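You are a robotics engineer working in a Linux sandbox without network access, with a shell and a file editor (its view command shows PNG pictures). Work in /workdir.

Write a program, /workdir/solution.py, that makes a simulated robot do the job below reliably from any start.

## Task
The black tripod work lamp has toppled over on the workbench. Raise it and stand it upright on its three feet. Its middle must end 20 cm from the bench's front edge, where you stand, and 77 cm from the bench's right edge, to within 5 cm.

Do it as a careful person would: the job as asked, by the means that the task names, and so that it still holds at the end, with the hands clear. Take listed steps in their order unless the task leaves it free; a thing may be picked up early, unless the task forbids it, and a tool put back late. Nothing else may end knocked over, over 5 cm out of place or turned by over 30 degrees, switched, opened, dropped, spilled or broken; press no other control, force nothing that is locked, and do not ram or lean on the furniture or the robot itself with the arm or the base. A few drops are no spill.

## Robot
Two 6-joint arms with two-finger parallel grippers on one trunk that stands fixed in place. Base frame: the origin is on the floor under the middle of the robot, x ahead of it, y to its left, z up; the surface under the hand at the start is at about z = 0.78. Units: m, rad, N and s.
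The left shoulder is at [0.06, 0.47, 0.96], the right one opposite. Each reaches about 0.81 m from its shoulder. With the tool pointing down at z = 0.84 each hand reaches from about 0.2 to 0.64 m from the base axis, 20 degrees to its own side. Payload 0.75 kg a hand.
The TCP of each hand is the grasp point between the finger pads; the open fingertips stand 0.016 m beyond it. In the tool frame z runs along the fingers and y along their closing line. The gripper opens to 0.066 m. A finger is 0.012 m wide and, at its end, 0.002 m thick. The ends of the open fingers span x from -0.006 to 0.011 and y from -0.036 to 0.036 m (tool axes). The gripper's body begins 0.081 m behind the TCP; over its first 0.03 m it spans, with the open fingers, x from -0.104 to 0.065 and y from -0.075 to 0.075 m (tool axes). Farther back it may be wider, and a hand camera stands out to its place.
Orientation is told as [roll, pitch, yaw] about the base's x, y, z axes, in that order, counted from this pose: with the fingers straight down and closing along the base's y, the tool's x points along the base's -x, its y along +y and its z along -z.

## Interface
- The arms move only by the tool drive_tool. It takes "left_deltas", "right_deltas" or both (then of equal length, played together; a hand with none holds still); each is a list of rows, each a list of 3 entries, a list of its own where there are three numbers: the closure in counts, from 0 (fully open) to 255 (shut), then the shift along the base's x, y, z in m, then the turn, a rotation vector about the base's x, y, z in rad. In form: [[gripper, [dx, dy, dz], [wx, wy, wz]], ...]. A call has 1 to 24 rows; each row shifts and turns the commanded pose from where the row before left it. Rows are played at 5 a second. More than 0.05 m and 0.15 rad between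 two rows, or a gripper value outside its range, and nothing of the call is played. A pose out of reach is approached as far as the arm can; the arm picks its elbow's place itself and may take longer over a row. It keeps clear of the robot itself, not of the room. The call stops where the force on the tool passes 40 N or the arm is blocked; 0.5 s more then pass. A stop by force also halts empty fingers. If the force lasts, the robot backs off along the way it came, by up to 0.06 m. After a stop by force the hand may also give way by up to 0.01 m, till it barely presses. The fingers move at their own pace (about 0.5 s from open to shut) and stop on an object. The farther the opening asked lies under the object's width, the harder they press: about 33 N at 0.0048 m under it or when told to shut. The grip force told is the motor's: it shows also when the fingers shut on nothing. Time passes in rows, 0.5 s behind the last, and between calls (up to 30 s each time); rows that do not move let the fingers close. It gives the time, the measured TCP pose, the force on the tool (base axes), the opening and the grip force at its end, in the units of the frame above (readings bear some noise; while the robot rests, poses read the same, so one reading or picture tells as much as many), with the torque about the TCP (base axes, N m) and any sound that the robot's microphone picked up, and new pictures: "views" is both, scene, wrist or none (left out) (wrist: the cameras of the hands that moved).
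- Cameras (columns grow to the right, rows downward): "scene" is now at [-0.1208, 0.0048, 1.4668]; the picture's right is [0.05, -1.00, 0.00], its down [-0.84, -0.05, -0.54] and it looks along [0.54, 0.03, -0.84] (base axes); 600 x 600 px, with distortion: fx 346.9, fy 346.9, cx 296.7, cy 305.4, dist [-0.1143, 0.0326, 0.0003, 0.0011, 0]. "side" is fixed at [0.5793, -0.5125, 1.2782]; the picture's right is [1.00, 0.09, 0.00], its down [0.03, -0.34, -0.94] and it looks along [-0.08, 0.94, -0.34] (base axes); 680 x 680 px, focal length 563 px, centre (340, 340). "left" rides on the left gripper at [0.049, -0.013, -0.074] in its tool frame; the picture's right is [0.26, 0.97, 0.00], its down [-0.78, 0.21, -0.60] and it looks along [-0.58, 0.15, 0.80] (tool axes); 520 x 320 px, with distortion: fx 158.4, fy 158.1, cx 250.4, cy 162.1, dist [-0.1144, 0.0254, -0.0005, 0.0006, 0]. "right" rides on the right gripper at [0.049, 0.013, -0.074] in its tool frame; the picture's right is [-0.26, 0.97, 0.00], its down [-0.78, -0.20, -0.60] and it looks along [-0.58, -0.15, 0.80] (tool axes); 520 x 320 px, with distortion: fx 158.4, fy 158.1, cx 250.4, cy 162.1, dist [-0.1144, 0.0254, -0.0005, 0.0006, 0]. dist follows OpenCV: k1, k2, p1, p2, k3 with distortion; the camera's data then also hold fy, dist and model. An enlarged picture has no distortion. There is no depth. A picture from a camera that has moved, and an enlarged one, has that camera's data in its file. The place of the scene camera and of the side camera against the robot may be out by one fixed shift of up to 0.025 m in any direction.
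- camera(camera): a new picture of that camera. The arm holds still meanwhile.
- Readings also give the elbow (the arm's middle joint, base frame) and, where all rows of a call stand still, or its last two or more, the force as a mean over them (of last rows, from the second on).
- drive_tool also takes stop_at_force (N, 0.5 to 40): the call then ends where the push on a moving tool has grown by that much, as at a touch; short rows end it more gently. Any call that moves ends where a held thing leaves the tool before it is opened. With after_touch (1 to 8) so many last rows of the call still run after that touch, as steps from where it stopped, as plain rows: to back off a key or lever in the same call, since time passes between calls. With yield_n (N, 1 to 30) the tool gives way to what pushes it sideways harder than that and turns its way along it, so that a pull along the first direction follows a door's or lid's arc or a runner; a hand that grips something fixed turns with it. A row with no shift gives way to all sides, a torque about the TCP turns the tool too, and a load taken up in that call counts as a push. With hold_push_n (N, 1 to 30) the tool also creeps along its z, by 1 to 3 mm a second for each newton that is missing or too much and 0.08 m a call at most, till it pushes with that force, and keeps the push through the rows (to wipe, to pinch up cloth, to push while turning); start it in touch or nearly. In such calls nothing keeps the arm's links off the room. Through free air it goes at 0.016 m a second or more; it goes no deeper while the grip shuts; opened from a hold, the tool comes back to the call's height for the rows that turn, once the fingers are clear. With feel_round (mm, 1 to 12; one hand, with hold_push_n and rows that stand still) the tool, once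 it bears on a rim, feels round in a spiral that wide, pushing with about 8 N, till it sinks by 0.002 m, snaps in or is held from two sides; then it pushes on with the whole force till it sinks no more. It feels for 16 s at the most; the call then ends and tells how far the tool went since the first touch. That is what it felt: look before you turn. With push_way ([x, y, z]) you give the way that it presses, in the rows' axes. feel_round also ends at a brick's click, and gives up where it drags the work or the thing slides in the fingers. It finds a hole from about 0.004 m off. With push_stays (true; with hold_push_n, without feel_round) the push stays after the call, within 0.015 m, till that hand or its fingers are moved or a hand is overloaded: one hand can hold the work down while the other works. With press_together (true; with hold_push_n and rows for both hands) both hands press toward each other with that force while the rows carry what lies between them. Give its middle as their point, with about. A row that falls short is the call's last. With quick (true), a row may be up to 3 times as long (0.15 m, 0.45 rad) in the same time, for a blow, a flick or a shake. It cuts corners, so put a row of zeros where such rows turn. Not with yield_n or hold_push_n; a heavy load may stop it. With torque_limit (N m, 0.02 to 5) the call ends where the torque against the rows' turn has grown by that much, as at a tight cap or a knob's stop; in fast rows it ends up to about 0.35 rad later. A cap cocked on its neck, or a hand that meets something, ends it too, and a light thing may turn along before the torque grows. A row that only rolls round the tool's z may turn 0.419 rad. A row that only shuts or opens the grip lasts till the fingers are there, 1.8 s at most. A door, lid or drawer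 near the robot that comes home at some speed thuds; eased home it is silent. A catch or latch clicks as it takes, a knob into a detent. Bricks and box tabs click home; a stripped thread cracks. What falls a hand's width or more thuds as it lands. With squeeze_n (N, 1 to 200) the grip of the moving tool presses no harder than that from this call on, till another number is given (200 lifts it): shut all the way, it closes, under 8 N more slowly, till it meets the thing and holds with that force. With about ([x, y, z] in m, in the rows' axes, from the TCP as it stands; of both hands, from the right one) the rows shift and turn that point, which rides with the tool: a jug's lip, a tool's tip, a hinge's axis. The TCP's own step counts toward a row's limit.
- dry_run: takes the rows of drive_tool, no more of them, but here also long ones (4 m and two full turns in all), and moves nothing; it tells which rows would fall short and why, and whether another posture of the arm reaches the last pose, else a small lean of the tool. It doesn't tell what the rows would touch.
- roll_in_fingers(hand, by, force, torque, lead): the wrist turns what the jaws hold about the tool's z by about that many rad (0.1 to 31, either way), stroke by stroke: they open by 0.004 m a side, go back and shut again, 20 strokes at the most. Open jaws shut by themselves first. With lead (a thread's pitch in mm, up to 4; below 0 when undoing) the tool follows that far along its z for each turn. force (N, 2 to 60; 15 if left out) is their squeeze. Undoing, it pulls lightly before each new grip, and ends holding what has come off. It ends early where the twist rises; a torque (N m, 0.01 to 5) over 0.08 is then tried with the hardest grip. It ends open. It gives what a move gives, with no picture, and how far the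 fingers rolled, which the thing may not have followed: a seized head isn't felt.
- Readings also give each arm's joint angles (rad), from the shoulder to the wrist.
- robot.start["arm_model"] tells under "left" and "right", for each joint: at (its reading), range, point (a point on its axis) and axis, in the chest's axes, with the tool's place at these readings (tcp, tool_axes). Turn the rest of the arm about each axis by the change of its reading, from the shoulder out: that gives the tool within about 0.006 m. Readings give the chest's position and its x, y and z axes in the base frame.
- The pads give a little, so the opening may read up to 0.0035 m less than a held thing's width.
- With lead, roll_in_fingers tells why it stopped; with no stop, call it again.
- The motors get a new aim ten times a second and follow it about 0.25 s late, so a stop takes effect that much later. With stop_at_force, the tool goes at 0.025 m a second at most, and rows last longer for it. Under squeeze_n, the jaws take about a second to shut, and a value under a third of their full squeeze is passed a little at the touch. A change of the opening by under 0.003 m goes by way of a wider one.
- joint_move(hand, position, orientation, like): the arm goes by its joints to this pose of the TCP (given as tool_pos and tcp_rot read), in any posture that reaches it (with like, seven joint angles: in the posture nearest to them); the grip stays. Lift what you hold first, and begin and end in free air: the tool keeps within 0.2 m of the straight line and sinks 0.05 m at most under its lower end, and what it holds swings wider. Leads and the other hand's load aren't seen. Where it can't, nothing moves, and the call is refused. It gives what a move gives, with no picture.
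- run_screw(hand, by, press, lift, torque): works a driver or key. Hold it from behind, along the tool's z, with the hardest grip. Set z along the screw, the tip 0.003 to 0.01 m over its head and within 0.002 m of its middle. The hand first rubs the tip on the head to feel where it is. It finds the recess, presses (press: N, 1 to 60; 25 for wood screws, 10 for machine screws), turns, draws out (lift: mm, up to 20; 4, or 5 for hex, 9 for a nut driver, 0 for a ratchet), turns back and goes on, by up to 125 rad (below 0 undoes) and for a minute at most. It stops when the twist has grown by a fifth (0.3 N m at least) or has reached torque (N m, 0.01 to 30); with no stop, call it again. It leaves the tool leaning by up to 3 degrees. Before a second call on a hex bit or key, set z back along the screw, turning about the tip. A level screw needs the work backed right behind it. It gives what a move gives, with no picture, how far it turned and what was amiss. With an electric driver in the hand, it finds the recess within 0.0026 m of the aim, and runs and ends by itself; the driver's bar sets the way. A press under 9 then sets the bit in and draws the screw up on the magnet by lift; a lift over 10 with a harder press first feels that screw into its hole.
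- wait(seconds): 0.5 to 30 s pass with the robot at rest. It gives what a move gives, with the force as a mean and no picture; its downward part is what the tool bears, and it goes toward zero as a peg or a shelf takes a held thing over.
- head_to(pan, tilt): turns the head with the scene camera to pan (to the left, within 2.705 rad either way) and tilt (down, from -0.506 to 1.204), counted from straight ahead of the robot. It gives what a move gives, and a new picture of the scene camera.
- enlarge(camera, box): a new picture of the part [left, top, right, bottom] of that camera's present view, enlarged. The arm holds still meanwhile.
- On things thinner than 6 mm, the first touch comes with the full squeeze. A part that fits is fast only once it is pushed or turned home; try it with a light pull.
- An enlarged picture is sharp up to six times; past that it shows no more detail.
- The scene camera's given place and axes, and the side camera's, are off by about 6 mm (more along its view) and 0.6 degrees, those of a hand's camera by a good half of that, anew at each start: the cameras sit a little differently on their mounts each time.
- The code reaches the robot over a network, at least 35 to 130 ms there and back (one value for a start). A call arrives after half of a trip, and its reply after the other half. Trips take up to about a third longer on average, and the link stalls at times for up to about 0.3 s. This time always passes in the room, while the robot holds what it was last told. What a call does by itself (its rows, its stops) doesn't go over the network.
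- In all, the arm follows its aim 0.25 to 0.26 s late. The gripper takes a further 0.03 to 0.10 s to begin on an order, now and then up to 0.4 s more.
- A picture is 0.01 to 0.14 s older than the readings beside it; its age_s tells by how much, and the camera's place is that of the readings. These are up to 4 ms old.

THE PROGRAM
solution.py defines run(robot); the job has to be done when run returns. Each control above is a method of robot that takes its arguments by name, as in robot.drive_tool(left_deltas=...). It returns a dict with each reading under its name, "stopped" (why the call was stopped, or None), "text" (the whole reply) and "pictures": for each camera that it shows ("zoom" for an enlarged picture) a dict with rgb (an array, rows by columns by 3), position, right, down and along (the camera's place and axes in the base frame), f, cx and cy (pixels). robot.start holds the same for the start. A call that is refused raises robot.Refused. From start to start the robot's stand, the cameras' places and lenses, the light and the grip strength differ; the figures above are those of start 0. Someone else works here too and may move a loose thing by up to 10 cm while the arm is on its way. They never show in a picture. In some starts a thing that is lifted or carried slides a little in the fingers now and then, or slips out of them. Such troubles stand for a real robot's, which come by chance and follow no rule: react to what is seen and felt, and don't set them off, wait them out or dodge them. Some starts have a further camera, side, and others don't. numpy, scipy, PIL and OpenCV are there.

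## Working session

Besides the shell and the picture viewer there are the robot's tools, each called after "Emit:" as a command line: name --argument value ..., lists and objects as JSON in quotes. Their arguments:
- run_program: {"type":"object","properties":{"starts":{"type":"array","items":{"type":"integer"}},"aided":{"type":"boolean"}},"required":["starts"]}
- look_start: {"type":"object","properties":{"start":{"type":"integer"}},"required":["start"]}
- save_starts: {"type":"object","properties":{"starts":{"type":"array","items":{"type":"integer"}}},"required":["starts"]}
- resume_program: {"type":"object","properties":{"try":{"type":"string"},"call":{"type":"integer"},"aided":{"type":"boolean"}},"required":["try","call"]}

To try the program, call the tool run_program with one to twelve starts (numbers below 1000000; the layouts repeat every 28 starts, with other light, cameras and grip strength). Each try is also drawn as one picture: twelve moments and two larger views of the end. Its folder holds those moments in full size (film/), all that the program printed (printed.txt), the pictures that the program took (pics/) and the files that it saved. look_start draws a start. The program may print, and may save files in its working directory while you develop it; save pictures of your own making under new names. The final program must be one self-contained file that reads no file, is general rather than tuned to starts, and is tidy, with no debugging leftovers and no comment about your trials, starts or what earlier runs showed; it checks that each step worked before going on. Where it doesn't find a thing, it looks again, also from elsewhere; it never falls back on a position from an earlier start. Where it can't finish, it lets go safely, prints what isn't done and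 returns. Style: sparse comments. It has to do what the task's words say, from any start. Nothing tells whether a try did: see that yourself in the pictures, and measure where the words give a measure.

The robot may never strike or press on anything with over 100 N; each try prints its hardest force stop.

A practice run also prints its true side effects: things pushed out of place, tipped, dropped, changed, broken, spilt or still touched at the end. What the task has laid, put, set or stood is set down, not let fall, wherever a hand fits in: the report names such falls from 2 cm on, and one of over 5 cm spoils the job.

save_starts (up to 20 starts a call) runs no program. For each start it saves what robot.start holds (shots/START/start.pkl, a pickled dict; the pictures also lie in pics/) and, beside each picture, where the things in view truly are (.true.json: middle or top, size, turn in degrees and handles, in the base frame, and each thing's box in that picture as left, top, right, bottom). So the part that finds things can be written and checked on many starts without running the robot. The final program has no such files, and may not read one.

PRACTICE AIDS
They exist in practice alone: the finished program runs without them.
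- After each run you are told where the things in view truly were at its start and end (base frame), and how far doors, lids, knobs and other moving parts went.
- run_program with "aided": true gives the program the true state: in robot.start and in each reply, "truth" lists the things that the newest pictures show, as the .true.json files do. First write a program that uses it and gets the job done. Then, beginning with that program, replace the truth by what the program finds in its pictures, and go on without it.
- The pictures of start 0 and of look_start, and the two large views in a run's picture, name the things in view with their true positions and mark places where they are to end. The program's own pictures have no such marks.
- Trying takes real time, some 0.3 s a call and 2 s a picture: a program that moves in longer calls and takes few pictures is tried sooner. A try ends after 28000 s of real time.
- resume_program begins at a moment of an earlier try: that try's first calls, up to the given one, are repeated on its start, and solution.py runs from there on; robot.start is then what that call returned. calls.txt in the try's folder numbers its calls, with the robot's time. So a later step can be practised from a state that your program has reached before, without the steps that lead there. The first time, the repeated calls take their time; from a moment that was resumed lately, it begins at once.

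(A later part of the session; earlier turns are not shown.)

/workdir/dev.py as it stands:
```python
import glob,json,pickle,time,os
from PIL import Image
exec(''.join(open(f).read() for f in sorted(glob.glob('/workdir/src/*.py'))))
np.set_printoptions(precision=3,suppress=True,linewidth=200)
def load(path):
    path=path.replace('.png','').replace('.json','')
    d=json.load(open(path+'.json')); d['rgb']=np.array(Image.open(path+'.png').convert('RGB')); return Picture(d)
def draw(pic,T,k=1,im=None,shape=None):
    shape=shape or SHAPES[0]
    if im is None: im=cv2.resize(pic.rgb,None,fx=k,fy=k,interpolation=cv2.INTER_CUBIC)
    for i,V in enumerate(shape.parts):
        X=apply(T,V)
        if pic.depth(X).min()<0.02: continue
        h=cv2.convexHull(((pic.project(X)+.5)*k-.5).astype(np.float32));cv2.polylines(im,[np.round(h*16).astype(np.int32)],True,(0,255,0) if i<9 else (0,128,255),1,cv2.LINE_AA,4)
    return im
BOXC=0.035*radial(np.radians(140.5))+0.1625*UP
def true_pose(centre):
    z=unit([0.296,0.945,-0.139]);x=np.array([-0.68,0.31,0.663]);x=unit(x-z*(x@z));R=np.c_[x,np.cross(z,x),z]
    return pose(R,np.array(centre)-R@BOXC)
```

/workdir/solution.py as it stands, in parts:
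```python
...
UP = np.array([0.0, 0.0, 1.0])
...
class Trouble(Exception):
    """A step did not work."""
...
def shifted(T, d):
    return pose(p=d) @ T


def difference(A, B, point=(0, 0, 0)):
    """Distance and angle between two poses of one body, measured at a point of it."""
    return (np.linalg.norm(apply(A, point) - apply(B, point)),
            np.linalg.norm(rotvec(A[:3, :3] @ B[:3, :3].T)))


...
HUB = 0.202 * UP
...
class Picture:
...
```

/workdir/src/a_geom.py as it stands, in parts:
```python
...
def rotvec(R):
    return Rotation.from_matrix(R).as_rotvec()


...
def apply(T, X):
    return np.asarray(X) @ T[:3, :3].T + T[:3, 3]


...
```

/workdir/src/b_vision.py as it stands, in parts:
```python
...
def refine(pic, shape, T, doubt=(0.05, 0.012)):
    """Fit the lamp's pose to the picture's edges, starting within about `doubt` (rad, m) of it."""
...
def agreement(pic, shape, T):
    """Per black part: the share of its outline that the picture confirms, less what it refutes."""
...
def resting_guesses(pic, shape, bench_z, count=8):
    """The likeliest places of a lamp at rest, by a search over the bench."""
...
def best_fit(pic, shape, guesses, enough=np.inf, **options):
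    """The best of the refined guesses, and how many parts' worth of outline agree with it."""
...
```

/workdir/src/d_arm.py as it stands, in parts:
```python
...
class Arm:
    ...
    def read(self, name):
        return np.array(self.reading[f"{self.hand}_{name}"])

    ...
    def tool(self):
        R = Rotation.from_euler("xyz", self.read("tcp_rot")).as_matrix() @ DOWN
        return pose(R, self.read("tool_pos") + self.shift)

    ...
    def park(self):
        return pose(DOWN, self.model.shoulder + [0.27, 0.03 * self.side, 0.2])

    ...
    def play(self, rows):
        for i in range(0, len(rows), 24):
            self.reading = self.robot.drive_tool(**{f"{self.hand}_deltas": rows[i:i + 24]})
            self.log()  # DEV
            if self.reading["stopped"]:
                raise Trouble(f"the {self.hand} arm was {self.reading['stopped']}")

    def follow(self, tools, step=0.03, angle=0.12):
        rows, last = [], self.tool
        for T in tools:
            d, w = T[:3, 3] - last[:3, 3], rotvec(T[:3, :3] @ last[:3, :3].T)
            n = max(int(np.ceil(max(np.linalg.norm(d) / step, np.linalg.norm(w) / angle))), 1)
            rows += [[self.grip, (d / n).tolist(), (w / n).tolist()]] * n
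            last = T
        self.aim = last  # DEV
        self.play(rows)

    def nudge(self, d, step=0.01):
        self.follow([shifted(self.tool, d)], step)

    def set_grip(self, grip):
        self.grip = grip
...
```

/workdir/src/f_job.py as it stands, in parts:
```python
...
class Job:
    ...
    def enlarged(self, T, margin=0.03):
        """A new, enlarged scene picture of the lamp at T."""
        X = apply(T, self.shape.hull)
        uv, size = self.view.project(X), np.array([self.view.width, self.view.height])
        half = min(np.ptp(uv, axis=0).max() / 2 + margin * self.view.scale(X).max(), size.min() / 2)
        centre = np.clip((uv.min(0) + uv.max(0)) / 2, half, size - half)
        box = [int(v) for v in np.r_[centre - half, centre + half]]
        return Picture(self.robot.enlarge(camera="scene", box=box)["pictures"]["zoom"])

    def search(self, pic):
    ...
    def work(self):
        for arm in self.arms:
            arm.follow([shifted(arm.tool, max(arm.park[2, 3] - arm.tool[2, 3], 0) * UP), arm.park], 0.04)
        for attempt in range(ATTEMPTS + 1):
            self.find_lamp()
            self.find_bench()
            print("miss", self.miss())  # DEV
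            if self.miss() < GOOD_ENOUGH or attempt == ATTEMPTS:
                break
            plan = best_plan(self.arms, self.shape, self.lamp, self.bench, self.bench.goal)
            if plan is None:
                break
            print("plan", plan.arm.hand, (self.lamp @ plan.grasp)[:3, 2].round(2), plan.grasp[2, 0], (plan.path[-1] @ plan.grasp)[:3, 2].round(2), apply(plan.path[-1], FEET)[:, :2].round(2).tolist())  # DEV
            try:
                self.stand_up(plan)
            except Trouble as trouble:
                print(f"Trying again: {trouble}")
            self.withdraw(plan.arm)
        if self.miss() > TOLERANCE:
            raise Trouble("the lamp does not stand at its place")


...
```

```bash
cd /workdir && cat src/*.py > solution.py && python -c "import solution" && ls runs runs/006_start0 runs/006_start0/pics && cat exp1.py
```

```text
runs:
003_start0
004_start0
005_start0
006_start0

runs/006_start0:
calls.txt
film
film.png
pics
printed.txt
solution.py

runs/006_start0/pics:
000_left.json
000_left.png
000_right.json
000_right.png
000_scene.json
000_scene.png
000_side.json
000_side.png
004_scene.json
004_scene.png
005_zoom.json
005_zoom.png
006_zoom.json
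006_zoom.png
007_zoom.json
007_zoom.png
010_left.json
010_left.png
011_left.json
011_left.png
012_left.json
012_left.png
013_left.json
013_left.png
015_left.json
015_left.png
015_scene.json
015_scene.png
016_zoom.json
016_zoom.png
017_side.json
017_side.png
018_left.json
018_left.png
018_scene.json
018_scene.png
019_zoom.json
019_zoom.png
020_left.json
020_left.png
020_scene.json
020_scene.png
021_zoom.json
021_zoom.png
022_left.json
022_left.png
022_scene.json
022_scene.png
023_zoom.json
023_zoom.png
024_left.json
024_left.png
024_scene.json
024_scene.png
025_zoom.json
025_zoom.png
026_left.json
026_left.png
026_scene.json
026_scene.png
027_zoom.json
027_zoom.png
028_left.json
028_left.png
028_scene.json
028_scene.png
029_zoom.json
029_zoom.png
030_left.json
030_left.png
030_scene.json
030_scene.png
031_zoom.json
031_zoom.png
032_left.json
032_left.png
032_scene.json
032_scene.png
033_zoom.json
033_zoom.png
034_side.json
034_side.png
035_left.json
035_left.png
035_scene.json
035_scene.png
036_zoom.json
036_zoom.png
037_left.json
037_left.png
037_scene.json
037_scene.png
038_zoom.json
038_zoom.png
039_left.json
039_left.png
039_scene.json
039_scene.png
040_zoom.json
040_zoom.png
041_left.json
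041_left.png
041_scene.json
041_scene.png
042_zoom.json
042_zoom.png
043_left.json
043_left.png
043_scene.json
043_scene.png
044_zoom.json
044_zoom.png
045_left.json
045_left.png
045_scene.json
045_scene.png
046_zoom.json
046_zoom.png
047_left.json
047_left.png
047_scene.json
047_scene.png
048_zoom.json
048_zoom.png
049_side.json
049_side.png
050_left.json
050_left.png
050_scene.json
050_scene.png
051_zoom.json
051_zoom.png
052_left.json
052_left.png
052_scene.json
052_scene.png
053_left.json
053_left.png
053_scene.json
053_scene.png
054_left.json
054_left.png
054_scene.json
054_scene.png
055_left.json
055_left.png
055_scene.json
055_scene.png
056_side.json
056_side.png
np.set_printoptions(precision=3,suppress=True,linewidth=200)
def zoom(robot,full,X,name='scene'):
    uv=full.project(X);lo,hi=uv.min(0),uv.max(0);c=(lo+hi)/2;h=(hi-lo).max()/2+12
    c=np.clip(c,h,[full.width-h,full.height-h])
    return Picture(robot.enlarge(camera=name,box=[int(v) for v in np.r_[c-h,c+h]])['pictures']['zoom'])
def raising(L,goal,yaw,n=12,clear=0.04):
    w=levelling(L[:3,2]);out=[]
    for s in np.linspace(0,1,n+1):
        T=pose(turn(s*yaw*UP)@turn(s*w)@L[:3,:3],[*((1-s)*L[:2,3]+s*goal),0]);T[2,3]=0.78+clear-lowest(T);out.append(T)
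    return out
def tr(r):
    return [(t['centre'],t.get('tilt'),t.get('yaw'),t.get('now')) for t in r.get('truth',[]) if 'lamp' in t['name'] and 'switch' not in t['name']]
ZG=0.204
def run(robot):
    Rr,A=Arm(robot,'right'),Arm(robot,'left')
    edge=[t for t in robot.start['truth'] if 'edge' in t['name']][0]['top'];goal=np.array([edge[0]+0.06,edge[1]-0.08])
    Rr.follow([pose(DOWN,[0.33,-0.45,1.15])]);A.follow([pose(DOWN,[0.33,0.56,1.15])])
    full=Picture(robot.head_to(pan=0.0,tilt=0.85)['pictures']['scene'])
    zoom(robot,full,np.array([[0.24,-0.6,0.78],[0.7,-0.6,0.78],[0.24,-0.2,0.78]]))
    zoom(robot,full,np.array([[0.2,-0.1,0.78],[0.3,0.4,0.78]]))
    S,sc=best_fit(full,resting_guesses(full,0.78,8))
    z=zoom(robot,full,apply(S,HULL));S=refine(z,S);print('scene',agreement(z,S).round(1),apply(S,HUB),lowest(S))
    L=shifted(S,[0,0,0.78-lowest(S)])
    zt=-radial(np.radians(48-15));G=pose(np.c_[-UP,np.cross(zt,-UP),zt],ZG*UP)
    A.follow(A.swing(A.model.inverse([L@G@pose(p=[0,0,-0.2])])[0]))
    for back in [0.13,0.06,0.0,0.0]:
        A.follow([L@G@pose(p=[0,0,-back])],step=0.02,views='wrist')
        w=Picture(A.reading['pictures']['left'])
        gs=[shifted(L,L[:3,:3]@G[:3,:3]@[i,j,0]) for i in(-0.02,0,0.02) for j in(-0.02,0,0.02)] if back>0.1 else [L]
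        L2,sc=best_fit(w,gs);print('wrist',agreement(w,L2).round(1),'moved',(apply(L2,ZG*UP)-apply(L,ZG*UP))*1000,np.degrees(rotvec(L2[:3,:3]@L[:3,:3].T)),tr(A.reading));L=L2
        print('  tcp in lamp',apply(np.linalg.inv(L),A.tool[:3,3]))
    A.set_grip(255,views='both');print(tr(A.reading))
    Gi=np.linalg.inv(np.linalg.inv(L)@A.tool)
    z=zoom(robot,full,apply(S,HULL));S=refine(z,S);print('scene',agreement(z,S).round(1),apply(S,HUB),lowest(S))
    off=apply(S,ZG*UP)-apply(L,ZG*UP);print('off',off)
    P=raising(L,goal,np.radians(-30))
    def check():
        E=shifted(A.tool@Gi,off);z=zoom(robot,full,apply(E,HULL))
        gs=[turned_about(E,a*A.tool[:3,1],apply(E,ZG*UP)) for a in np.arange(-0.6,0.61,0.1)]
        T,sc=best_fit(z,gs);print('  held',agreement(z,T).round(1),'slip mm',A.tool[:3,:3].T@(apply(T,ZG*UP)-apply(E,ZG*UP))*1000,'deg',np.degrees(A.tool[:3,:3].T@rotvec(T[:3,:3]@E[:3,:3].T)),'low',round(lowest(T)-lowest(S),3),'lean',np.degrees(lean(T)).round(1),tr(A.reading))
    robot.camera(camera='side')
    for part in [P[:1],P[:1],P[:1],P[1:4],P[4:7],P[7:10],P[10:],P[-1:]]:
        A.follow([T@np.linalg.inv(Gi) for T in part],step=0.015,angle=0.07,views='both');check()
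    robot.camera(camera='side')
    for i in range(7):
        A.follow([shifted(A.tool,[0,0,-0.012])],step=0.006,views='both');check()
    robot.camera(camera='side')
    A.set_grip(0,views='both');check()
    A.follow([A.tool@pose(p=[0,0,-0.1])],step=0.015,views='both');print(tr(A.reading))
    A.follow([shifted(A.tool,[0,0,0.2])],views='both')
    A.follow(A.swing(A.model.inverse([pose(DOWN,[0.3,0.6,1.25])])[0]),views='both');print(tr(A.reading));robot.camera(camera='side')
```

View /workdir/start0/pics/000_scene.png

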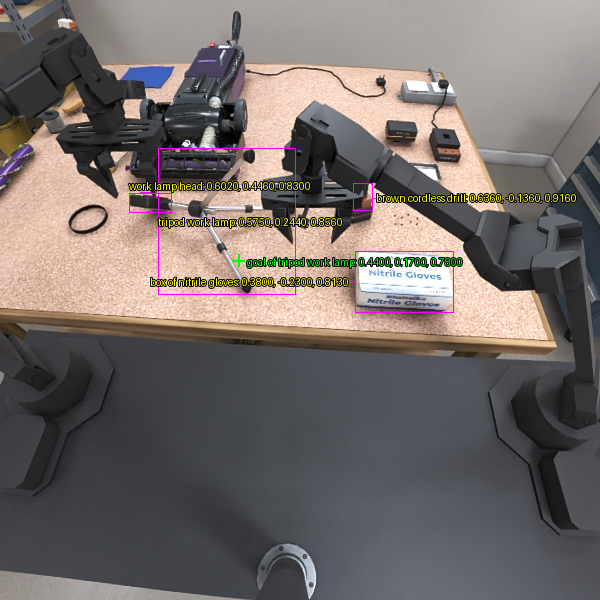

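View /workdir/start0/pics/000_side.png

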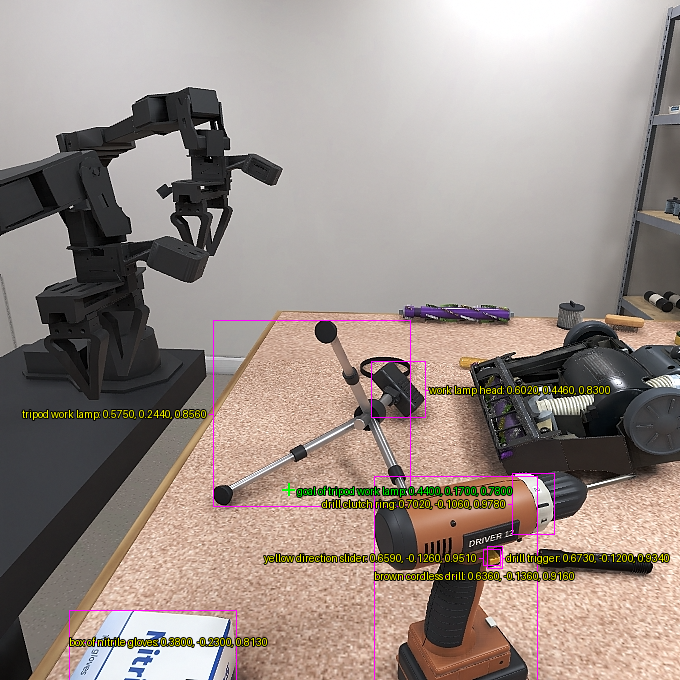

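```bash
cd /workdir && python - <<'E'
import re
s=open('src/d_arm.py').read()
s+='''

def truth(reading):  # DEV
    for t in reading.get("truth", []):  # DEV
        if t["name"] == "tripod work lamp":  # DEV
            print("   truth", {k: v for k, v in t.items() if k not in ("name", "box", "boxes", "size")})  # DEV
'''
open('src/d_arm.py','w').write(s)
s=open('src/f_job.py').read()
s=s.replace('''        return Picture(self.robot.enlarge(camera="scene", box=box)["pictures"]["zoom"])
''','''        reply = self.robot.enlarge(camera="scene", box=box)
        truth(reply)  # DEV
        return Picture(reply["pictures"]["zoom"])
''')
open('src/f_job.py','w').write(s)
E
cat src/*.py > solution.py && python -c "import solution"; cat shots/0/pics/000_scene.true.json | head -60
```

```text
{"time_s": 0.0, "things": [{"name": "tripod work lamp", "centre": [0.575, 0.244, 0.856], "size": [0.323, 0.304, 0.325], "yaw": 1.0, "tilt": 98, "foot_top_z": [0.629, 1.083], "box": [158, 148, 295, 294]}, {"name": "bench front edge", "top": [0.38, 0.25, 0.78], "size": [1.56, 0.25], "yaw": -90.0}, {"name": "box of nitrile gloves", "centre": [0.38, -0.23, 0.813], "size": [0.215, 0.122, 0.066], "yaw": -90.0, "tilt": 0, "foot_top_z": [0.78, 0.846], "box": [355, 251, 453, 312]}, {"name": "brown cordless drill", "centre": [0.636, -0.136, 0.916], "size": [0.126, 0.057, 0.18], "yaw": 25.0, "tilt": 180, "foot_top_z": [0.826, 1.006], "box": [353, 183, 372, 210]}, {"name": "yellow direction slider", "centre": [0.659, -0.126, 0.951], "moves": "slides", "axis": [0.42, -0.91, 0.0], "now": 0.0, "shut_open": [-0.005, 0.005]}, {"name": "drill trigger", "centre": [0.673, -0.12, 0.934], "moves": "slides", "axis": [-0.91, -0.42, 0.0], "now": -0.0, "shut_open": [0.0, 0.008]}, {"name": "drill clutch ring", "centre":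 [0.702, -0.106, 0.978], "moves": "turns", "axis": [0.91, 0.42, 0.0], "pivot": [0.703, -0.106, 0.978], "now": 60.0, "shut_open": [0.0, 120.0]}, {"name": "work lamp head", "centre": [0.602, 0.446, 0.83], "moves": "turns", "axis": [-0.68, 0.31, 0.66], "pivot": [0.588, 0.401, 0.836], "now": -0.0, "shut_open": [0.0, 50.0], "box": [129, 193, 171, 212]}]}
```

Emit:
run_program --starts '[0]' --aided true

```text
start 0: the program ran to its end; ended at 10 s after 6 calls; force stops 0; side effects: none; picture: runs/007_start0/film.png
truly, at the start (base frame, m): tripod work lamp middle [0.575, 0.244, 0.856], turned 1.0 degrees; bench front edge top [0.38, 0.25, 0.78], turned -90.0 degrees; box of nitrile gloves middle [0.38, -0.23, 0.813], turned -90.0 degrees; brown cordless drill middle [0.636, -0.136, 0.916], turned 25.0 degrees; yellow direction slider middle [0.659, -0.126, 0.951], slid to 0.0 (shut -0.005, open 0.005); drill trigger middle [0.673, -0.12, 0.934], slid to -0.0 (shut 0.0, open 0.008); drill clutch ring middle [0.702, -0.106, 0.978], turned to 60.0 degrees (shut 0.0, open 120.0); work lamp head middle [0.602, 0.446, 0.83], turned to -0.0 degrees (shut 0.0, open 50.0)
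truly, at the end (base frame, m): tripod work lamp middle [0.575, 0.244, 0.856], turned 1.0 degrees; bench front edge top [0.38, 0.25, 0.78], turned -90.0 degrees; box of nitrile gloves middle [0.38, -0.23, 0.813], turned -90.0 degrees; brown cordless drill middle [0.636, -0.136, 0.916], turned 25.0 degrees; yellow direction slider middle [0.659, -0.126, 0.951], slid to 0.0 (shut -0.005, open 0.005); drill trigger middle [0.673, -0.12, 0.934], slid to -0.0 (shut 0.0, open 0.008); work lamp head middle [0.602, 0.446, 0.83], turned to -0.0 degrees (shut 0.0, open 50.0); drill clutch ring middle [0.702, -0.106, 0.978], turned to 60.0 degrees (shut 0.0, open 120.0)
truly, parts that move: yellow direction slider slides from -5 (shut) to 5 (open) mm: 0 at the start, 0 to 0 on the way, 0 at the end; drill trigger slides from 0 (shut) to 8 (open) mm: -0 at the start, -0 to -0 on the way, -0 at the end; drill clutch ring turns from 0 (shut) to 120 (open) degrees: 60 at the start, 60 to 60 on the way, 60 at the end; work lamp head turns from 0 (shut) to 50 (open) degrees: -0 at the start, -0 to -0 on the way, -0 at the end
  t 2.2 l [0.329 0.5   1.159] err [-1. -1. -1.] [-1.  1.  0.] F [ -8.  -0. -10.] w 0.0661 q [-0.1 -0.2  1.5  0.   1.9 -0.1] 
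  t 3.2 r [ 0.289 -0.013  1.082] err [-41. 487. -78.] [-0.  0. -0.] F [ -6. -13.  -5.] w 0.066 q [1.1 0.8 0.3 0.  2.1 1.1] 
   truth {'centre': [0.575, 0.244, 0.856], 'yaw': 1.0, 'tilt': 98, 'foot_top_z': [0.629, 1.083]}
look [1.  0.4 1.  0.5 0.5 1.  1.  0.4 0.6] 6.5 hub [0.566 0.304 0.849] lean 97.4 yaw 73.0 nod 0.0 low 0.7738
bench 0.7738458346909809 (array([ 0.99993264, -0.01160627]), np.float64(0.2531626670369186)) (array([-0.00111033,  0.99999938]), np.float64(-0.5804754592711229)) [0.45539888 0.1900303 ]
miss inf
Not done: the lamp does not stand at its place.
```

```bash
cd /workdir && cat runs/007_start0/calls.txt | cut -c1-600; python - <<'E'
import pickle,numpy as np
for i in range(40):
    s=pickle.load(open(f'shots/{i}/start.pkl','rb'))
    print(i,s['left_tool_pos'],s['left_tcp_rot'],s['right_tool_pos'],s['right_tcp_rot'],s['head pan, tilt'])
print(s['text'][:1500])
E
```

```text
1 2.2 s drive_tool
2 3.2 s drive_tool
3 4.3 s head_to
4 6.5 s enlarge
5 8.2 s head_to
6 9.7 s head_to
0 [0.3069, 0.2852, 1.1175] [0.007, 0.007, -0.002] [0.2899, -0.0116, 1.046] [-0.012, 0.007, 0.0] [0.056, 1.0]
1 [0.3003, 0.292, 1.1445] [0.007, 0.007, 0.0] [0.2882, -0.0299, 1.0457] [-0.014, 0.007, 0.002] [-0.007, 1.077]
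2 [0.3089, 0.2832, 1.1699] [0.007, 0.007, 0.0] [0.2859, -0.0501, 1.0804] [-0.012, 0.005, 0.002] [-0.052, 0.925]
3 [0.3111, 0.2799, 1.1639] [0.005, 0.009, -0.001] [0.3958, -0.4695, 1.0364] [0.0, 0.008, -0.002] [0.021, 0.827]
4 [0.3196, 0.2706, 1.0905] [0.007, 0.005, -0.002] [0.2895, -0.0176, 1.0462] [-0.012, 0.007, 0.001] [-0.049, 1.045]
5 [0.3197, 0.2703, 1.1227] [0.006, 0.009, -0.002] [0.2904, -0.0011, 1.0455] [-0.014, 0.008, 0.0] [-0.017, 0.873]
6 [0.4117, 0.4231, 1.1015] [0.004, 0.011, 0.0] [0.3965, -0.471, 1.0368] [-0.003, 0.007, 0.002] [0.044, 0.894]
7 [0.2749, 0.224, 1.1475] [0.009, 0.007, 0.0] [0.2884, -0.0319, 1.0459] [-0.014, 0.007, 0.0] [-0.028, 0.962]
8 [0.3169, 0.2739, 1.1621] [0.007, 0.007, -0.002] [0.2899, -0.0037, 1.0459] [-0.012, 0.007, 0.002] [-0.016, 0.89]
9 [0.3064, 0.2851, 1.1658] [0.005, 0.008, -0.002] [0.2899, 0.0026, 1.0458] [-0.012, 0.007, 0.002] [0.005, 0.817]
10 [0.2982, 0.2937, 1.1648] [0.005, 0.005, -0.001] [0.29, 0.0053, 1.0456] [-0.014, 0.007, 0.002] [-0.009, 0.977]
11 [0.341, 0.2427, 1.072] [0.007, 0.007, 0.0] [0.2872, -0.0378, 1.0818] [-0.011, 0.007, 0.003] [-0.049, 0.791]
12 [0.2898, 0.3023, 1.1663] [0.005, 0.004, 0.0] [0.396, -0.4696, 1.0367] [0.0, 0.009, -0.002] [0.021, 0.735]
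13 [0.3085, 0.2833, 1.1393] [0.007, 0.007, 0.0] [0.2867, -0.04, 1.0459] [-0.014, 0.007, 0.0] [-0.052, 1.042]
14 [0.304, 0.2878, 1.1767] [0.007, 0.007, 0.0] [0.2878, -0.0371, 1.0461] [-0.012, 0.005, 0.002] [-0.051, 0.993]
15 [0.4173, 0.4183, 1.0866] [0.0, 0.012, -0.002] [0.2887, -0.0279, 1.0455] [-0.012, 0.007, 0.002] [0.059, 0.965]
16 [0.3477, 0.279, 1.1006] [0.004, 0.005, -0.002] [0.2897, -0.0153, 1.0458] [-0.014, 0.007, 0.0] [-0.026, 1.019]
17 [0.4009, 0.3915, 1.113] [0.002, 0.01, -0.002] [0.2879, -0.0349, 1.0457] [-0.014, 0.007, 0.0] [-0.003, 0.988]
18 [0.2895, 0.303, 1.1568] [0.004, 0.003, 0.0] [0.2899, 0.0079, 1.0459] [-0.012, 0.007, 0.002] [0.044, 1.0]
19 [0.2895, 0.3027, 1.1584] [0.005, 0.007, 0.0] [0.2886, -0.0239, 1.0457] [-0.012, 0.009, 0.0] [-0.061, 0.824]
20 [0.335, 0.2512, 1.0978] [0.009, 0.007, 0.0] [0.2895, -0.0205, 1.0456] [-0.014, 0.005, 0.0] [-0.023, 0.932]
21 [0.3117, 0.2803, 1.1597] [0.007, 0.007, -0.002] [0.2881, -0.0325, 1.0462] [-0.014, 0.007, 0.0] [-0.038, 1.075]
22 [0.286, 0.2097, 1.1192] [0.009, 0.007, 0.0] [0.2892, -0.0192, 1.0459] [-0.012, 0.007, 0.002] [-0.03, 1.012]
23 [0.2765, 0.2226, 1.132] [0.005, 0.007, 0.0] [0.2882, -0.0334, 1.0466] [-0.013, 0.007, 0.002] [-0.058, 0.899]
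24 [0.3226, 0.2662, 1.1059] [0.003, 0.007, -0.002] [0.2883, -0.0326, 1.0457] [-0.014, 0.007, 0.0] [-0.033, 0.906]
25 [0.327, 0.262, 1.11] [0.007, 0.007, 0.0] [0.2902, -0.0045, 1.0464] [-0.012, 0.005, 0.0] [-0.052, 0.984]
26 [0.3319, 0.3039, 1.1241] [0.003, 0.009, -0.002] [0.29, -0.0062, 1.0458] [-0.014, 0.007, 0.002] [-0.009, 0.962]
27 [0.2826, 0.2141, 1.1448] [0.007, 0.005, -0.002] [0.288, -0.0336, 1.0458] [-0.014, 0.007, 0.002] [-0.017, 0.979]
28 [0.2771, 0.3144, 1.1671] [0.005, 0.006, 0.0] [0.2889, -0.0262, 1.0467] [-0.012, 0.007, 0.0] [-0.007, 0.75]
29 [0.4161, 0.3749, 1.0787] [0.002, 0.01, -0.002] [0.2901, -0.0039, 1.0456] [-0.014, 0.007, 0.001] [0.005, 1.082]
30 [0.4007, 0.3952, 1.0817] [0.002, 0.01, 0.0] [0.2851, -0.0527, 1.047] [-0.012, 0.005, 0.0] [-0.054, 0.911]
31 [0.3021, 0.3719, 1.0999] [0.002, 0.009, -0.002] [0.3958, -0.4694, 1.0364] [0.0, 0.009, -0.002] [0.01, 0.803]
32 [0.4277, 0.3661, 1.0735] [0.005, 0.011, -0.002] [0.2862, -0.0455, 1.0469] [-0.011, 0.005, 0.0] [-0.012, 1.031]
33 [0.4217, 0.3804, 1.0737] [0.002, 0.012, -0.002] [0.2898, -0.0137, 1.0453] [-0.014, 0.007, 0.0] [-0.019, 0.988]
34 [0.2918, 0.3002, 1.1663] [0.005, 0.007, -0.002] [0.2894, -0.0155, 1.0456] [-0.012, 0.005, 0.0] [0.033, 1.031]
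35 [0.3727, 0.411, 1.1028] [0.002, 0.01, 0.0] [0.29, -0.0054, 1.0456] [-0.014, 0.007, 0.002] [-0.049, 1.012]
36 [0.3465, 0.3281, 1.1292] [0.006, 0.009, 0.0] [0.2873, -0.0368, 1.0465] [-0.012, 0.007, 0.002] [-0.044, 0.78]
37 [0.3173, 0.2726, 1.1426] [0.005, 0.009, -0.002] [0.2899, -0.0041, 1.0462] [-0.012, 0.007, 0.002] [0.0, 0.85]
38 [0.3674, 0.3989, 1.0741] [0.003, 0.007, -0.002] [0.2901, 0.0028, 1.0454] [-0.014, 0.007, 0.001] [-0.045, 1.058]
39 [0.2979, 0.2946, 1.151] [0.005, 0.005, 0.0] [0.2894, -0.0075, 1.0465] [-0.011, 0.007, 0.001] [-0.058, 0.815]
time: 0.0
left_tool_pos: [0.2979, 0.2946, 1.151]
left_tcp_rot: [0.005, 0.005, 0.0]
left_force: [-1.0, -0.5, -0.4]
left_wrist_torque: [0.04, -0.01, -0.02]
left_grip_width: 0.0662
left_finger_force: 0.1
left_joint angles: [0.637, -0.164, 0.0, 1.449, -0.002, 1.866, 0.635]
left_elbow: [0.065, 0.4658, 1.2653]
right_tool_pos: [0.2894, -0.0075, 1.0465]
right_tcp_rot: [-0.011, 0.007, 0.001]
right_force: [1.3, 2.4, 1.1]
right_wrist_torque: [-0.1, 0.04, 0.03]
right_grip_width: 0.0661
right_finger_force: 0.1
right_joint angles: [1.11, 0.663, 0.0, 0.616, 0.003, 1.876, 1.107]
right_elbow: [0.163, -0.2618, 1.1617]
chest position: [-0.0001, -0.0001, 0.9599]
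chest axes: [[1.0, 0.0, 0.0], [0.0, 1.0, 0.0], [0.0, 0.0, 1.0]]
head pan, tilt: [-0.058, 0.815]
```

```bash
cd /workdir && python - <<'E'
s=open('src/d_arm.py').read()
s=s.replace('''        self.aim = last  # DEV
        self.play(rows)
''','''        self.aim = last  # DEV
        self.play(rows)
        distance, off = difference(self.tool, last)
        if distance > 0.06 or off > 0.25:
            print(self.reading["text"][:300])  # DEV
            raise Trouble(f"the {self.hand} arm fell short")
''')
open('src/d_arm.py','w').write(s)
s=open('src/f_job.py').read()
s=s.replace('''arm.follow([shifted(arm.tool, max(arm.park[2, 3] - arm.tool[2, 3], 0) * UP), arm.park], 0.04)''','''arm.follow([arm.park], 0.04)''')
open('src/f_job.py','w').write(s)
E
cat src/*.py > solution.py && python -c "import solution"
```

```text
(no output)
```

Emit:
run_program --starts '[0]' --aided true

```text
start 0: the program ran to its end; ended at 162 s after 54 calls; force stops 0; side effects: none; picture: runs/008_start0/film.png
truly, at the start (base frame, m): tripod work lamp middle [0.575, 0.244, 0.856], turned 1.0 degrees; bench front edge top [0.38, 0.25, 0.78], turned -90.0 degrees; box of nitrile gloves middle [0.38, -0.23, 0.813], turned -90.0 degrees; brown cordless drill middle [0.636, -0.136, 0.916], turned 25.0 degrees; yellow direction slider middle [0.659, -0.126, 0.951], slid to 0.0 (shut -0.005, open 0.005); drill trigger middle [0.673, -0.12, 0.934], slid to -0.0 (shut 0.0, open 0.008); drill clutch ring middle [0.702, -0.106, 0.978], turned to 60.0 degrees (shut 0.0, open 120.0); work lamp head middle [0.602, 0.446, 0.83], turned to -0.0 degrees (shut 0.0, open 50.0)
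truly, at the end (base frame, m): tripod work lamp middle [0.575, 0.244, 0.856], turned 1.0 degrees; bench front edge top [0.38, 0.25, 0.78], turned -90.0 degrees; work lamp head middle [0.602, 0.446, 0.83], turned to -0.0 degrees (shut 0.0, open 50.0)
truly, parts that move: yellow direction slider slides from -5 (shut) to 5 (open) mm: 0 at the start, 0 to 0 on the way, 0 at the end; drill trigger slides from 0 (shut) to 8 (open) mm: -0 at the start, -0 to -0 on the way, -0 at the end; drill clutch ring turns from 0 (shut) to 120 (open) degrees: 60 at the start, 60 to 60 on the way, 60 at the end; work lamp head turns from 0 (shut) to 50 (open) degrees: -0 at the start, -0 to -0 on the way, -0 at the end; worn bristle barrel turns from 0 (shut) to 360 (open) degrees: -0 at the start, -0 to -0 on the way, -0 at the end; white height cam turns from 0 (shut) to 180 (open) degrees: 0 at the start, 0 to 0 on the way, 0 at the end
28 -0.79] 1.0 [ 0.7   0.71 -0.  ] [[0.42, 0.02], [0.6, 0.26], [0.3, 0.29]]
  t 110.9 l [0.487 0.35  0.969] err [0. 3. 4.] [-1.  0.  0.] F [2. 1. 7.] w 0.0661 q [ 0.2 -0.   2.   0.4  0.5 -1.9] 
 wrist [ 0.5 -0.9  0.1  0.5 -1.   0.   0.9  1.   0. ] 1.1 off [-16. -18. 156.] [0. 1. 2.]
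Trying again: the lamp is no longer where it was
  t 115.5 l [0.428 0.378 1.039] err [  0.  -3. -17.] [ 0.  2. -1.] F [  1.  -1. -10.] w 0.0661 q [ 0.1 -0.3  2.   0.3  0.8 -1.8] 
  t 120.7 l [0.33  0.5   1.167] err [-0.  0. 13.] [ 2.  1. -1.] F [-13.  -2. -14.] w 0.0661 q [-0.1 -0.2  1.4 -0.   1.9 -0.1] 
   truth {'centre': [0.575, 0.244, 0.856], 'yaw': 1.0, 'tilt': 98, 'foot_top_z': [0.629, 1.083]}
look [1.  0.8 1.  0.4 0.5 1.  1.  0.4 0.6] 6.7 hub [0.566 0.304 0.849] lean 97.5 yaw 72.0 nod 0.0 low 0.774
miss inf
plan left [ 0.54 -0.28 -0.79] 1.0 [ 0.7   0.71 -0.  ] [[0.42, 0.02], [0.6, 0.26], [0.3, 0.29]]
  t 130.3 l [0.487 0.35  0.969] err [1. 3. 4.] [-0.  1.  1.] F [2. 1. 8.] w 0.0661 q [ 0.2 -0.   2.   0.3  0.5 -1.9] 
 wrist [ 0.4 -0.9  0.1  0.6 -0.8  0.   0.8  1.   0. ] 1.1 off [-17. -18. 155.] [-0.  1.  2.]
Trying again: the lamp is no longer where it was
  t 135.0 l [0.428 0.379 1.039] err [ -0.  -2. -17.] [ 0.  2. -1.] F [ 2. -1. -9.] w 0.0661 q [ 0.1 -0.3  2.   0.3  0.8 -1.8] 
  t 140.0 l [0.331 0.5   1.167] err [ 1. -0. 13.] [ 2.  1. -0.] F [-12.  -2. -13.] w 0.0661 q [-0.1 -0.2  1.4 -0.   1.9 -0.1] 
   truth {'centre': [0.575, 0.244, 0.856], 'yaw': 1.0, 'tilt': 98, 'foot_top_z': [0.629, 1.083]}
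look [1.  0.8 1.  0.4 0.5 1.  1.  0.4 0.6] 6.7 hub [0.566 0.304 0.849] lean 97.5 yaw 72.0 nod 0.0 low 0.774
miss inf
plan left [ 0.54 -0.28 -0.79] 1.0 [ 0.7   0.71 -0.  ] [[0.42, 0.02], [0.6, 0.26], [0.3, 0.29]]
  t 149.1 l [0.486 0.35  0.969] err [-0.  3.  4.] [-1.  0.  0.] F [3. 1. 7.] w 0.0661 q [ 0.2 -0.   2.   0.4  0.5 -1.9] 
 wrist [ 0.4 -0.9  0.1  0.6 -1.   0.   0.7  1.   0. ] 1.0 off [-16. -18. 156.] [0. 1. 2.]
Trying again: the lamp is no longer where it was
  t 153.8 l [0.427 0.379 1.039] err [  0.  -3. -17.] [ 0.  2. -0.] F [  1.  -1. -10.] w 0.0661 q [ 0.1 -0.3  2.   0.3  0.8 -1.9] 
  t 158.7 l [0.33  0.5   1.167] err [-0. -0. 13.] [ 2.  1. -1.] F [-12.  -2. -14.] w 0.0661 q [-0.1 -0.2  1.4 -0.   1.9 -0.1] 
   truth {'centre': [0.575, 0.244, 0.856], 'yaw': 1.0, 'tilt': 98, 'foot_top_z': [0.629, 1.083]}
look [1.  0.8 1.  0.4 0.5 1.  1.  0.4 0.6] 6.7 hub [0.566 0.304 0.849] lean 97.5 yaw 72.0 nod 0.0 low 0.774
miss inf
Not done: the lamp does not stand at its place.
```

```bash
cd /workdir && head -20 runs/008_start0/printed.txt; ls runs/008_start0/pics | grep png | head -20; f=$(ls runs/008_start0/pics/*_left.png | sed -n 2p); python -c "
from PIL import Image
im=Image.open('$f');im.resize((1040,640),Image.BICUBIC).save('v/a.png')"
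```

```text
  t 1.8 l [0.328 0.499 1.161] err [-2. -1.  1.] [-1. -0.  0.] F [-10.  -1. -13.] w 0.0661 q [-0.1 -0.2  1.5  0.   1.9 -0.1] 
  t 5.0 r [ 0.328 -0.5    1.168] err [-2.  0.  9.] [1. 0. 0.] F [-10.   1. -12.] w 0.066 q [-0.1 -0.2  1.5  0.   1.9 -0.1] 
   truth {'centre': [0.575, 0.244, 0.856], 'yaw': 1.0, 'tilt': 98, 'foot_top_z': [0.629, 1.083]}
look [1.  0.8 0.9 0.4 0.5 1.  1.  0.4 0.6] 6.7 hub [0.566 0.304 0.849] lean 97.5 yaw 72.0 nod 0.0 low 0.7739
bench 0.7738761441687667 (array([ 0.99993571, -0.01133895]), np.float64(0.25350553226257405)) (array([4.45344085e-04, 9.99999901e-01]), np.float64(-0.5813335469788421)) [0.4556718  0.18846354]
miss inf
plan left [ 0.54 -0.28 -0.79] 1.0 [ 0.7   0.71 -0.  ] [[0.42, 0.02], [0.6, 0.26], [0.3, 0.29]]
  t 14.4 l [0.488 0.35  0.969] err [1. 3. 4.] [-0.  0. -0.] F [3. 0. 7.] w 0.0661 q [ 0.2 -0.   2.   0.4  0.5 -1.9] 
 wrist [ 0.5 -0.9  0.1  0.5 -0.9  0.   0.9  1.   0. ] 1.3 off [-16. -19. 155.] [0. 1. 2.]
  t 18.2 l [0.502 0.318 0.908] err [-1. -1. -1.] [-0. -0. -0.] F [-0.  2.  5.] w 0.0661 q [ 0.3  0.2  2.   0.4  0.3 -1.9] 
 wrist [-0.4  0.9  0.   0.3 -0.2  0.2  0.4  0.1  0. ] 1.2 off [-3.  3. 84.] [-1.  1.  1.]
Trying again: the lamp is no longer where it was
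  t 21.5 l [0.445 0.345 0.984] err [  2.  -3. -12.] [ 0.  1. -0.] F [16. -5. -1.] w 0.0661 q [ 0.2 -0.2  2.1  0.2  0.6 -1.8] 
  t 26.5 l [0.334 0.501 1.155] err [4. 1. 1.] [ 1.  2. -0.] F [ 0. -1. -9.] w 0.0661 q [-0.1 -0.2  1.5 -0.   1.9 -0.1] 
   truth {'centre': [0.575, 0.244, 0.856], 'yaw': 1.0, 'tilt': 98, 'foot_top_z': [0.629, 1.083]}
look [1.  0.8 1.  0.4 0.5 1.  1.  0.4 0.6] 6.7 hub [0.566 0.304 0.849] lean 97.5 yaw 72.0 nod 0.0 low 0.774
miss inf
plan left [ 0.54 -0.28 -0.79] 1.0 [0.7  0.71 0.  ] [[0.42, 0.02], [0.6, 0.26], [0.3, 0.29]]
  t 36.1 l [0.481 0.35  0.976] err [-5.  3. 11.] [-2.  1. -1.] F [2. 1. 6.] w 0.0661 q [ 0.2 -0.   2.   0.4  0.6 -2. ] 
 wrist [ 0.4 -0.9  0.1  0.6 -1.   0.   0.9  0.7  0. ] 0.7 off [ -8. -18. 163.] [0. 3. 2.]
000_left.png
000_right.png
000_scene.png
000_side.png
003_scene.png
004_zoom.png
007_left.png
009_left.png
013_scene.png
014_zoom.png
017_left.png
021_scene.png
022_zoom.png
025_left.png
029_scene.png
030_zoom.png
033_left.png
037_scene.png
038_zoom.png
041_left.png
```

View /workdir/v/a.png

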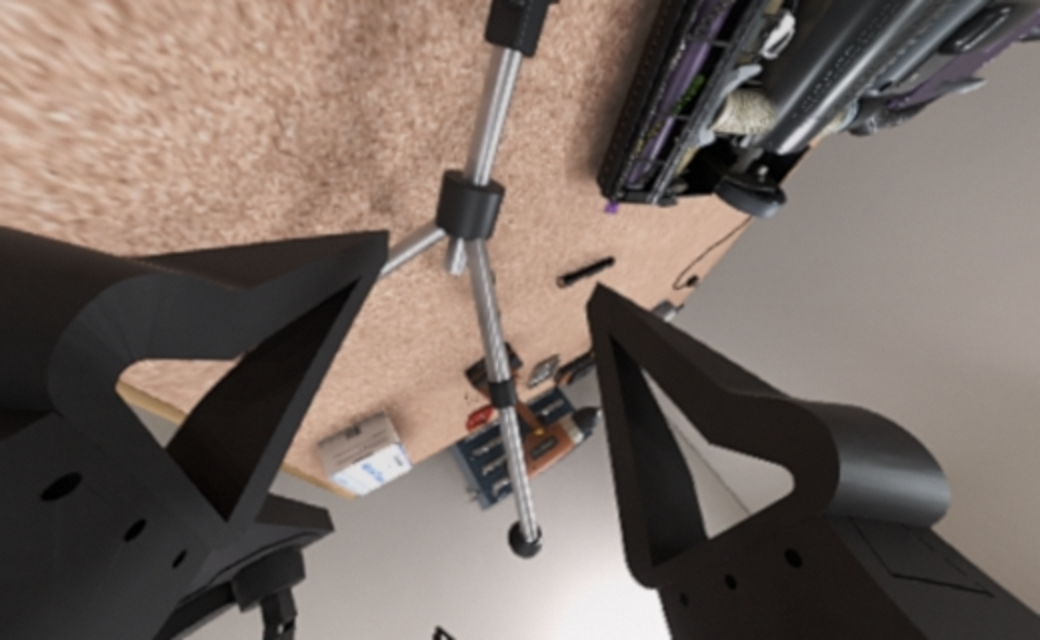

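```bash
cd /workdir && cat > t5.py <<'E'
from dev import *
sh=SHAPES[0]
pic=load('runs/008_start0/pics/003_scene');T,sc=best_fit(pic,sh,resting_guesses(pic,sh,0.78));z=load('runs/008_start0/pics/004_zoom');T=refine(z,sh,T);print(agreement(z,sh,T))
ims=[]
for n in ('007','009'):
    w=load(f'runs/008_start0/pics/{n}_left');w.position[2]-=0.006
    gs=[shifted(T,[i,j,0]) for i in (-.03,-.015,0,.015,.03) for j in (-.03,-.015,0,.015,.03)]
    T2,sc=best_fit(w,sh,gs);print(agreement(w,sh,T2).round(1),apply(T2,HUB)-apply(T,HUB),np.degrees(rotvec(T2[:3,:3]@T[:3,:3].T)))
    ims.append(draw(w,T2,2.5))
Image.fromarray(np.vstack(ims)).save('v/a.png')
E
python t5.py
```

```text
[1.    0.8   0.903 0.417 0.542 1.    1.    0.429 0.611]
[ 0.5 -0.9  0.1  0.5 -0.9  0.   0.9  1.   0. ] [-0.017 -0.012 -0.008] [ 1.314 -0.257 -0.958]
[ 0.1  0.7  0.  -0.3 -0.4  0.1  0.5  0.1  0. ] [-0.017 -0.014 -0.007] [ 1.    -0.605 -0.967]
```

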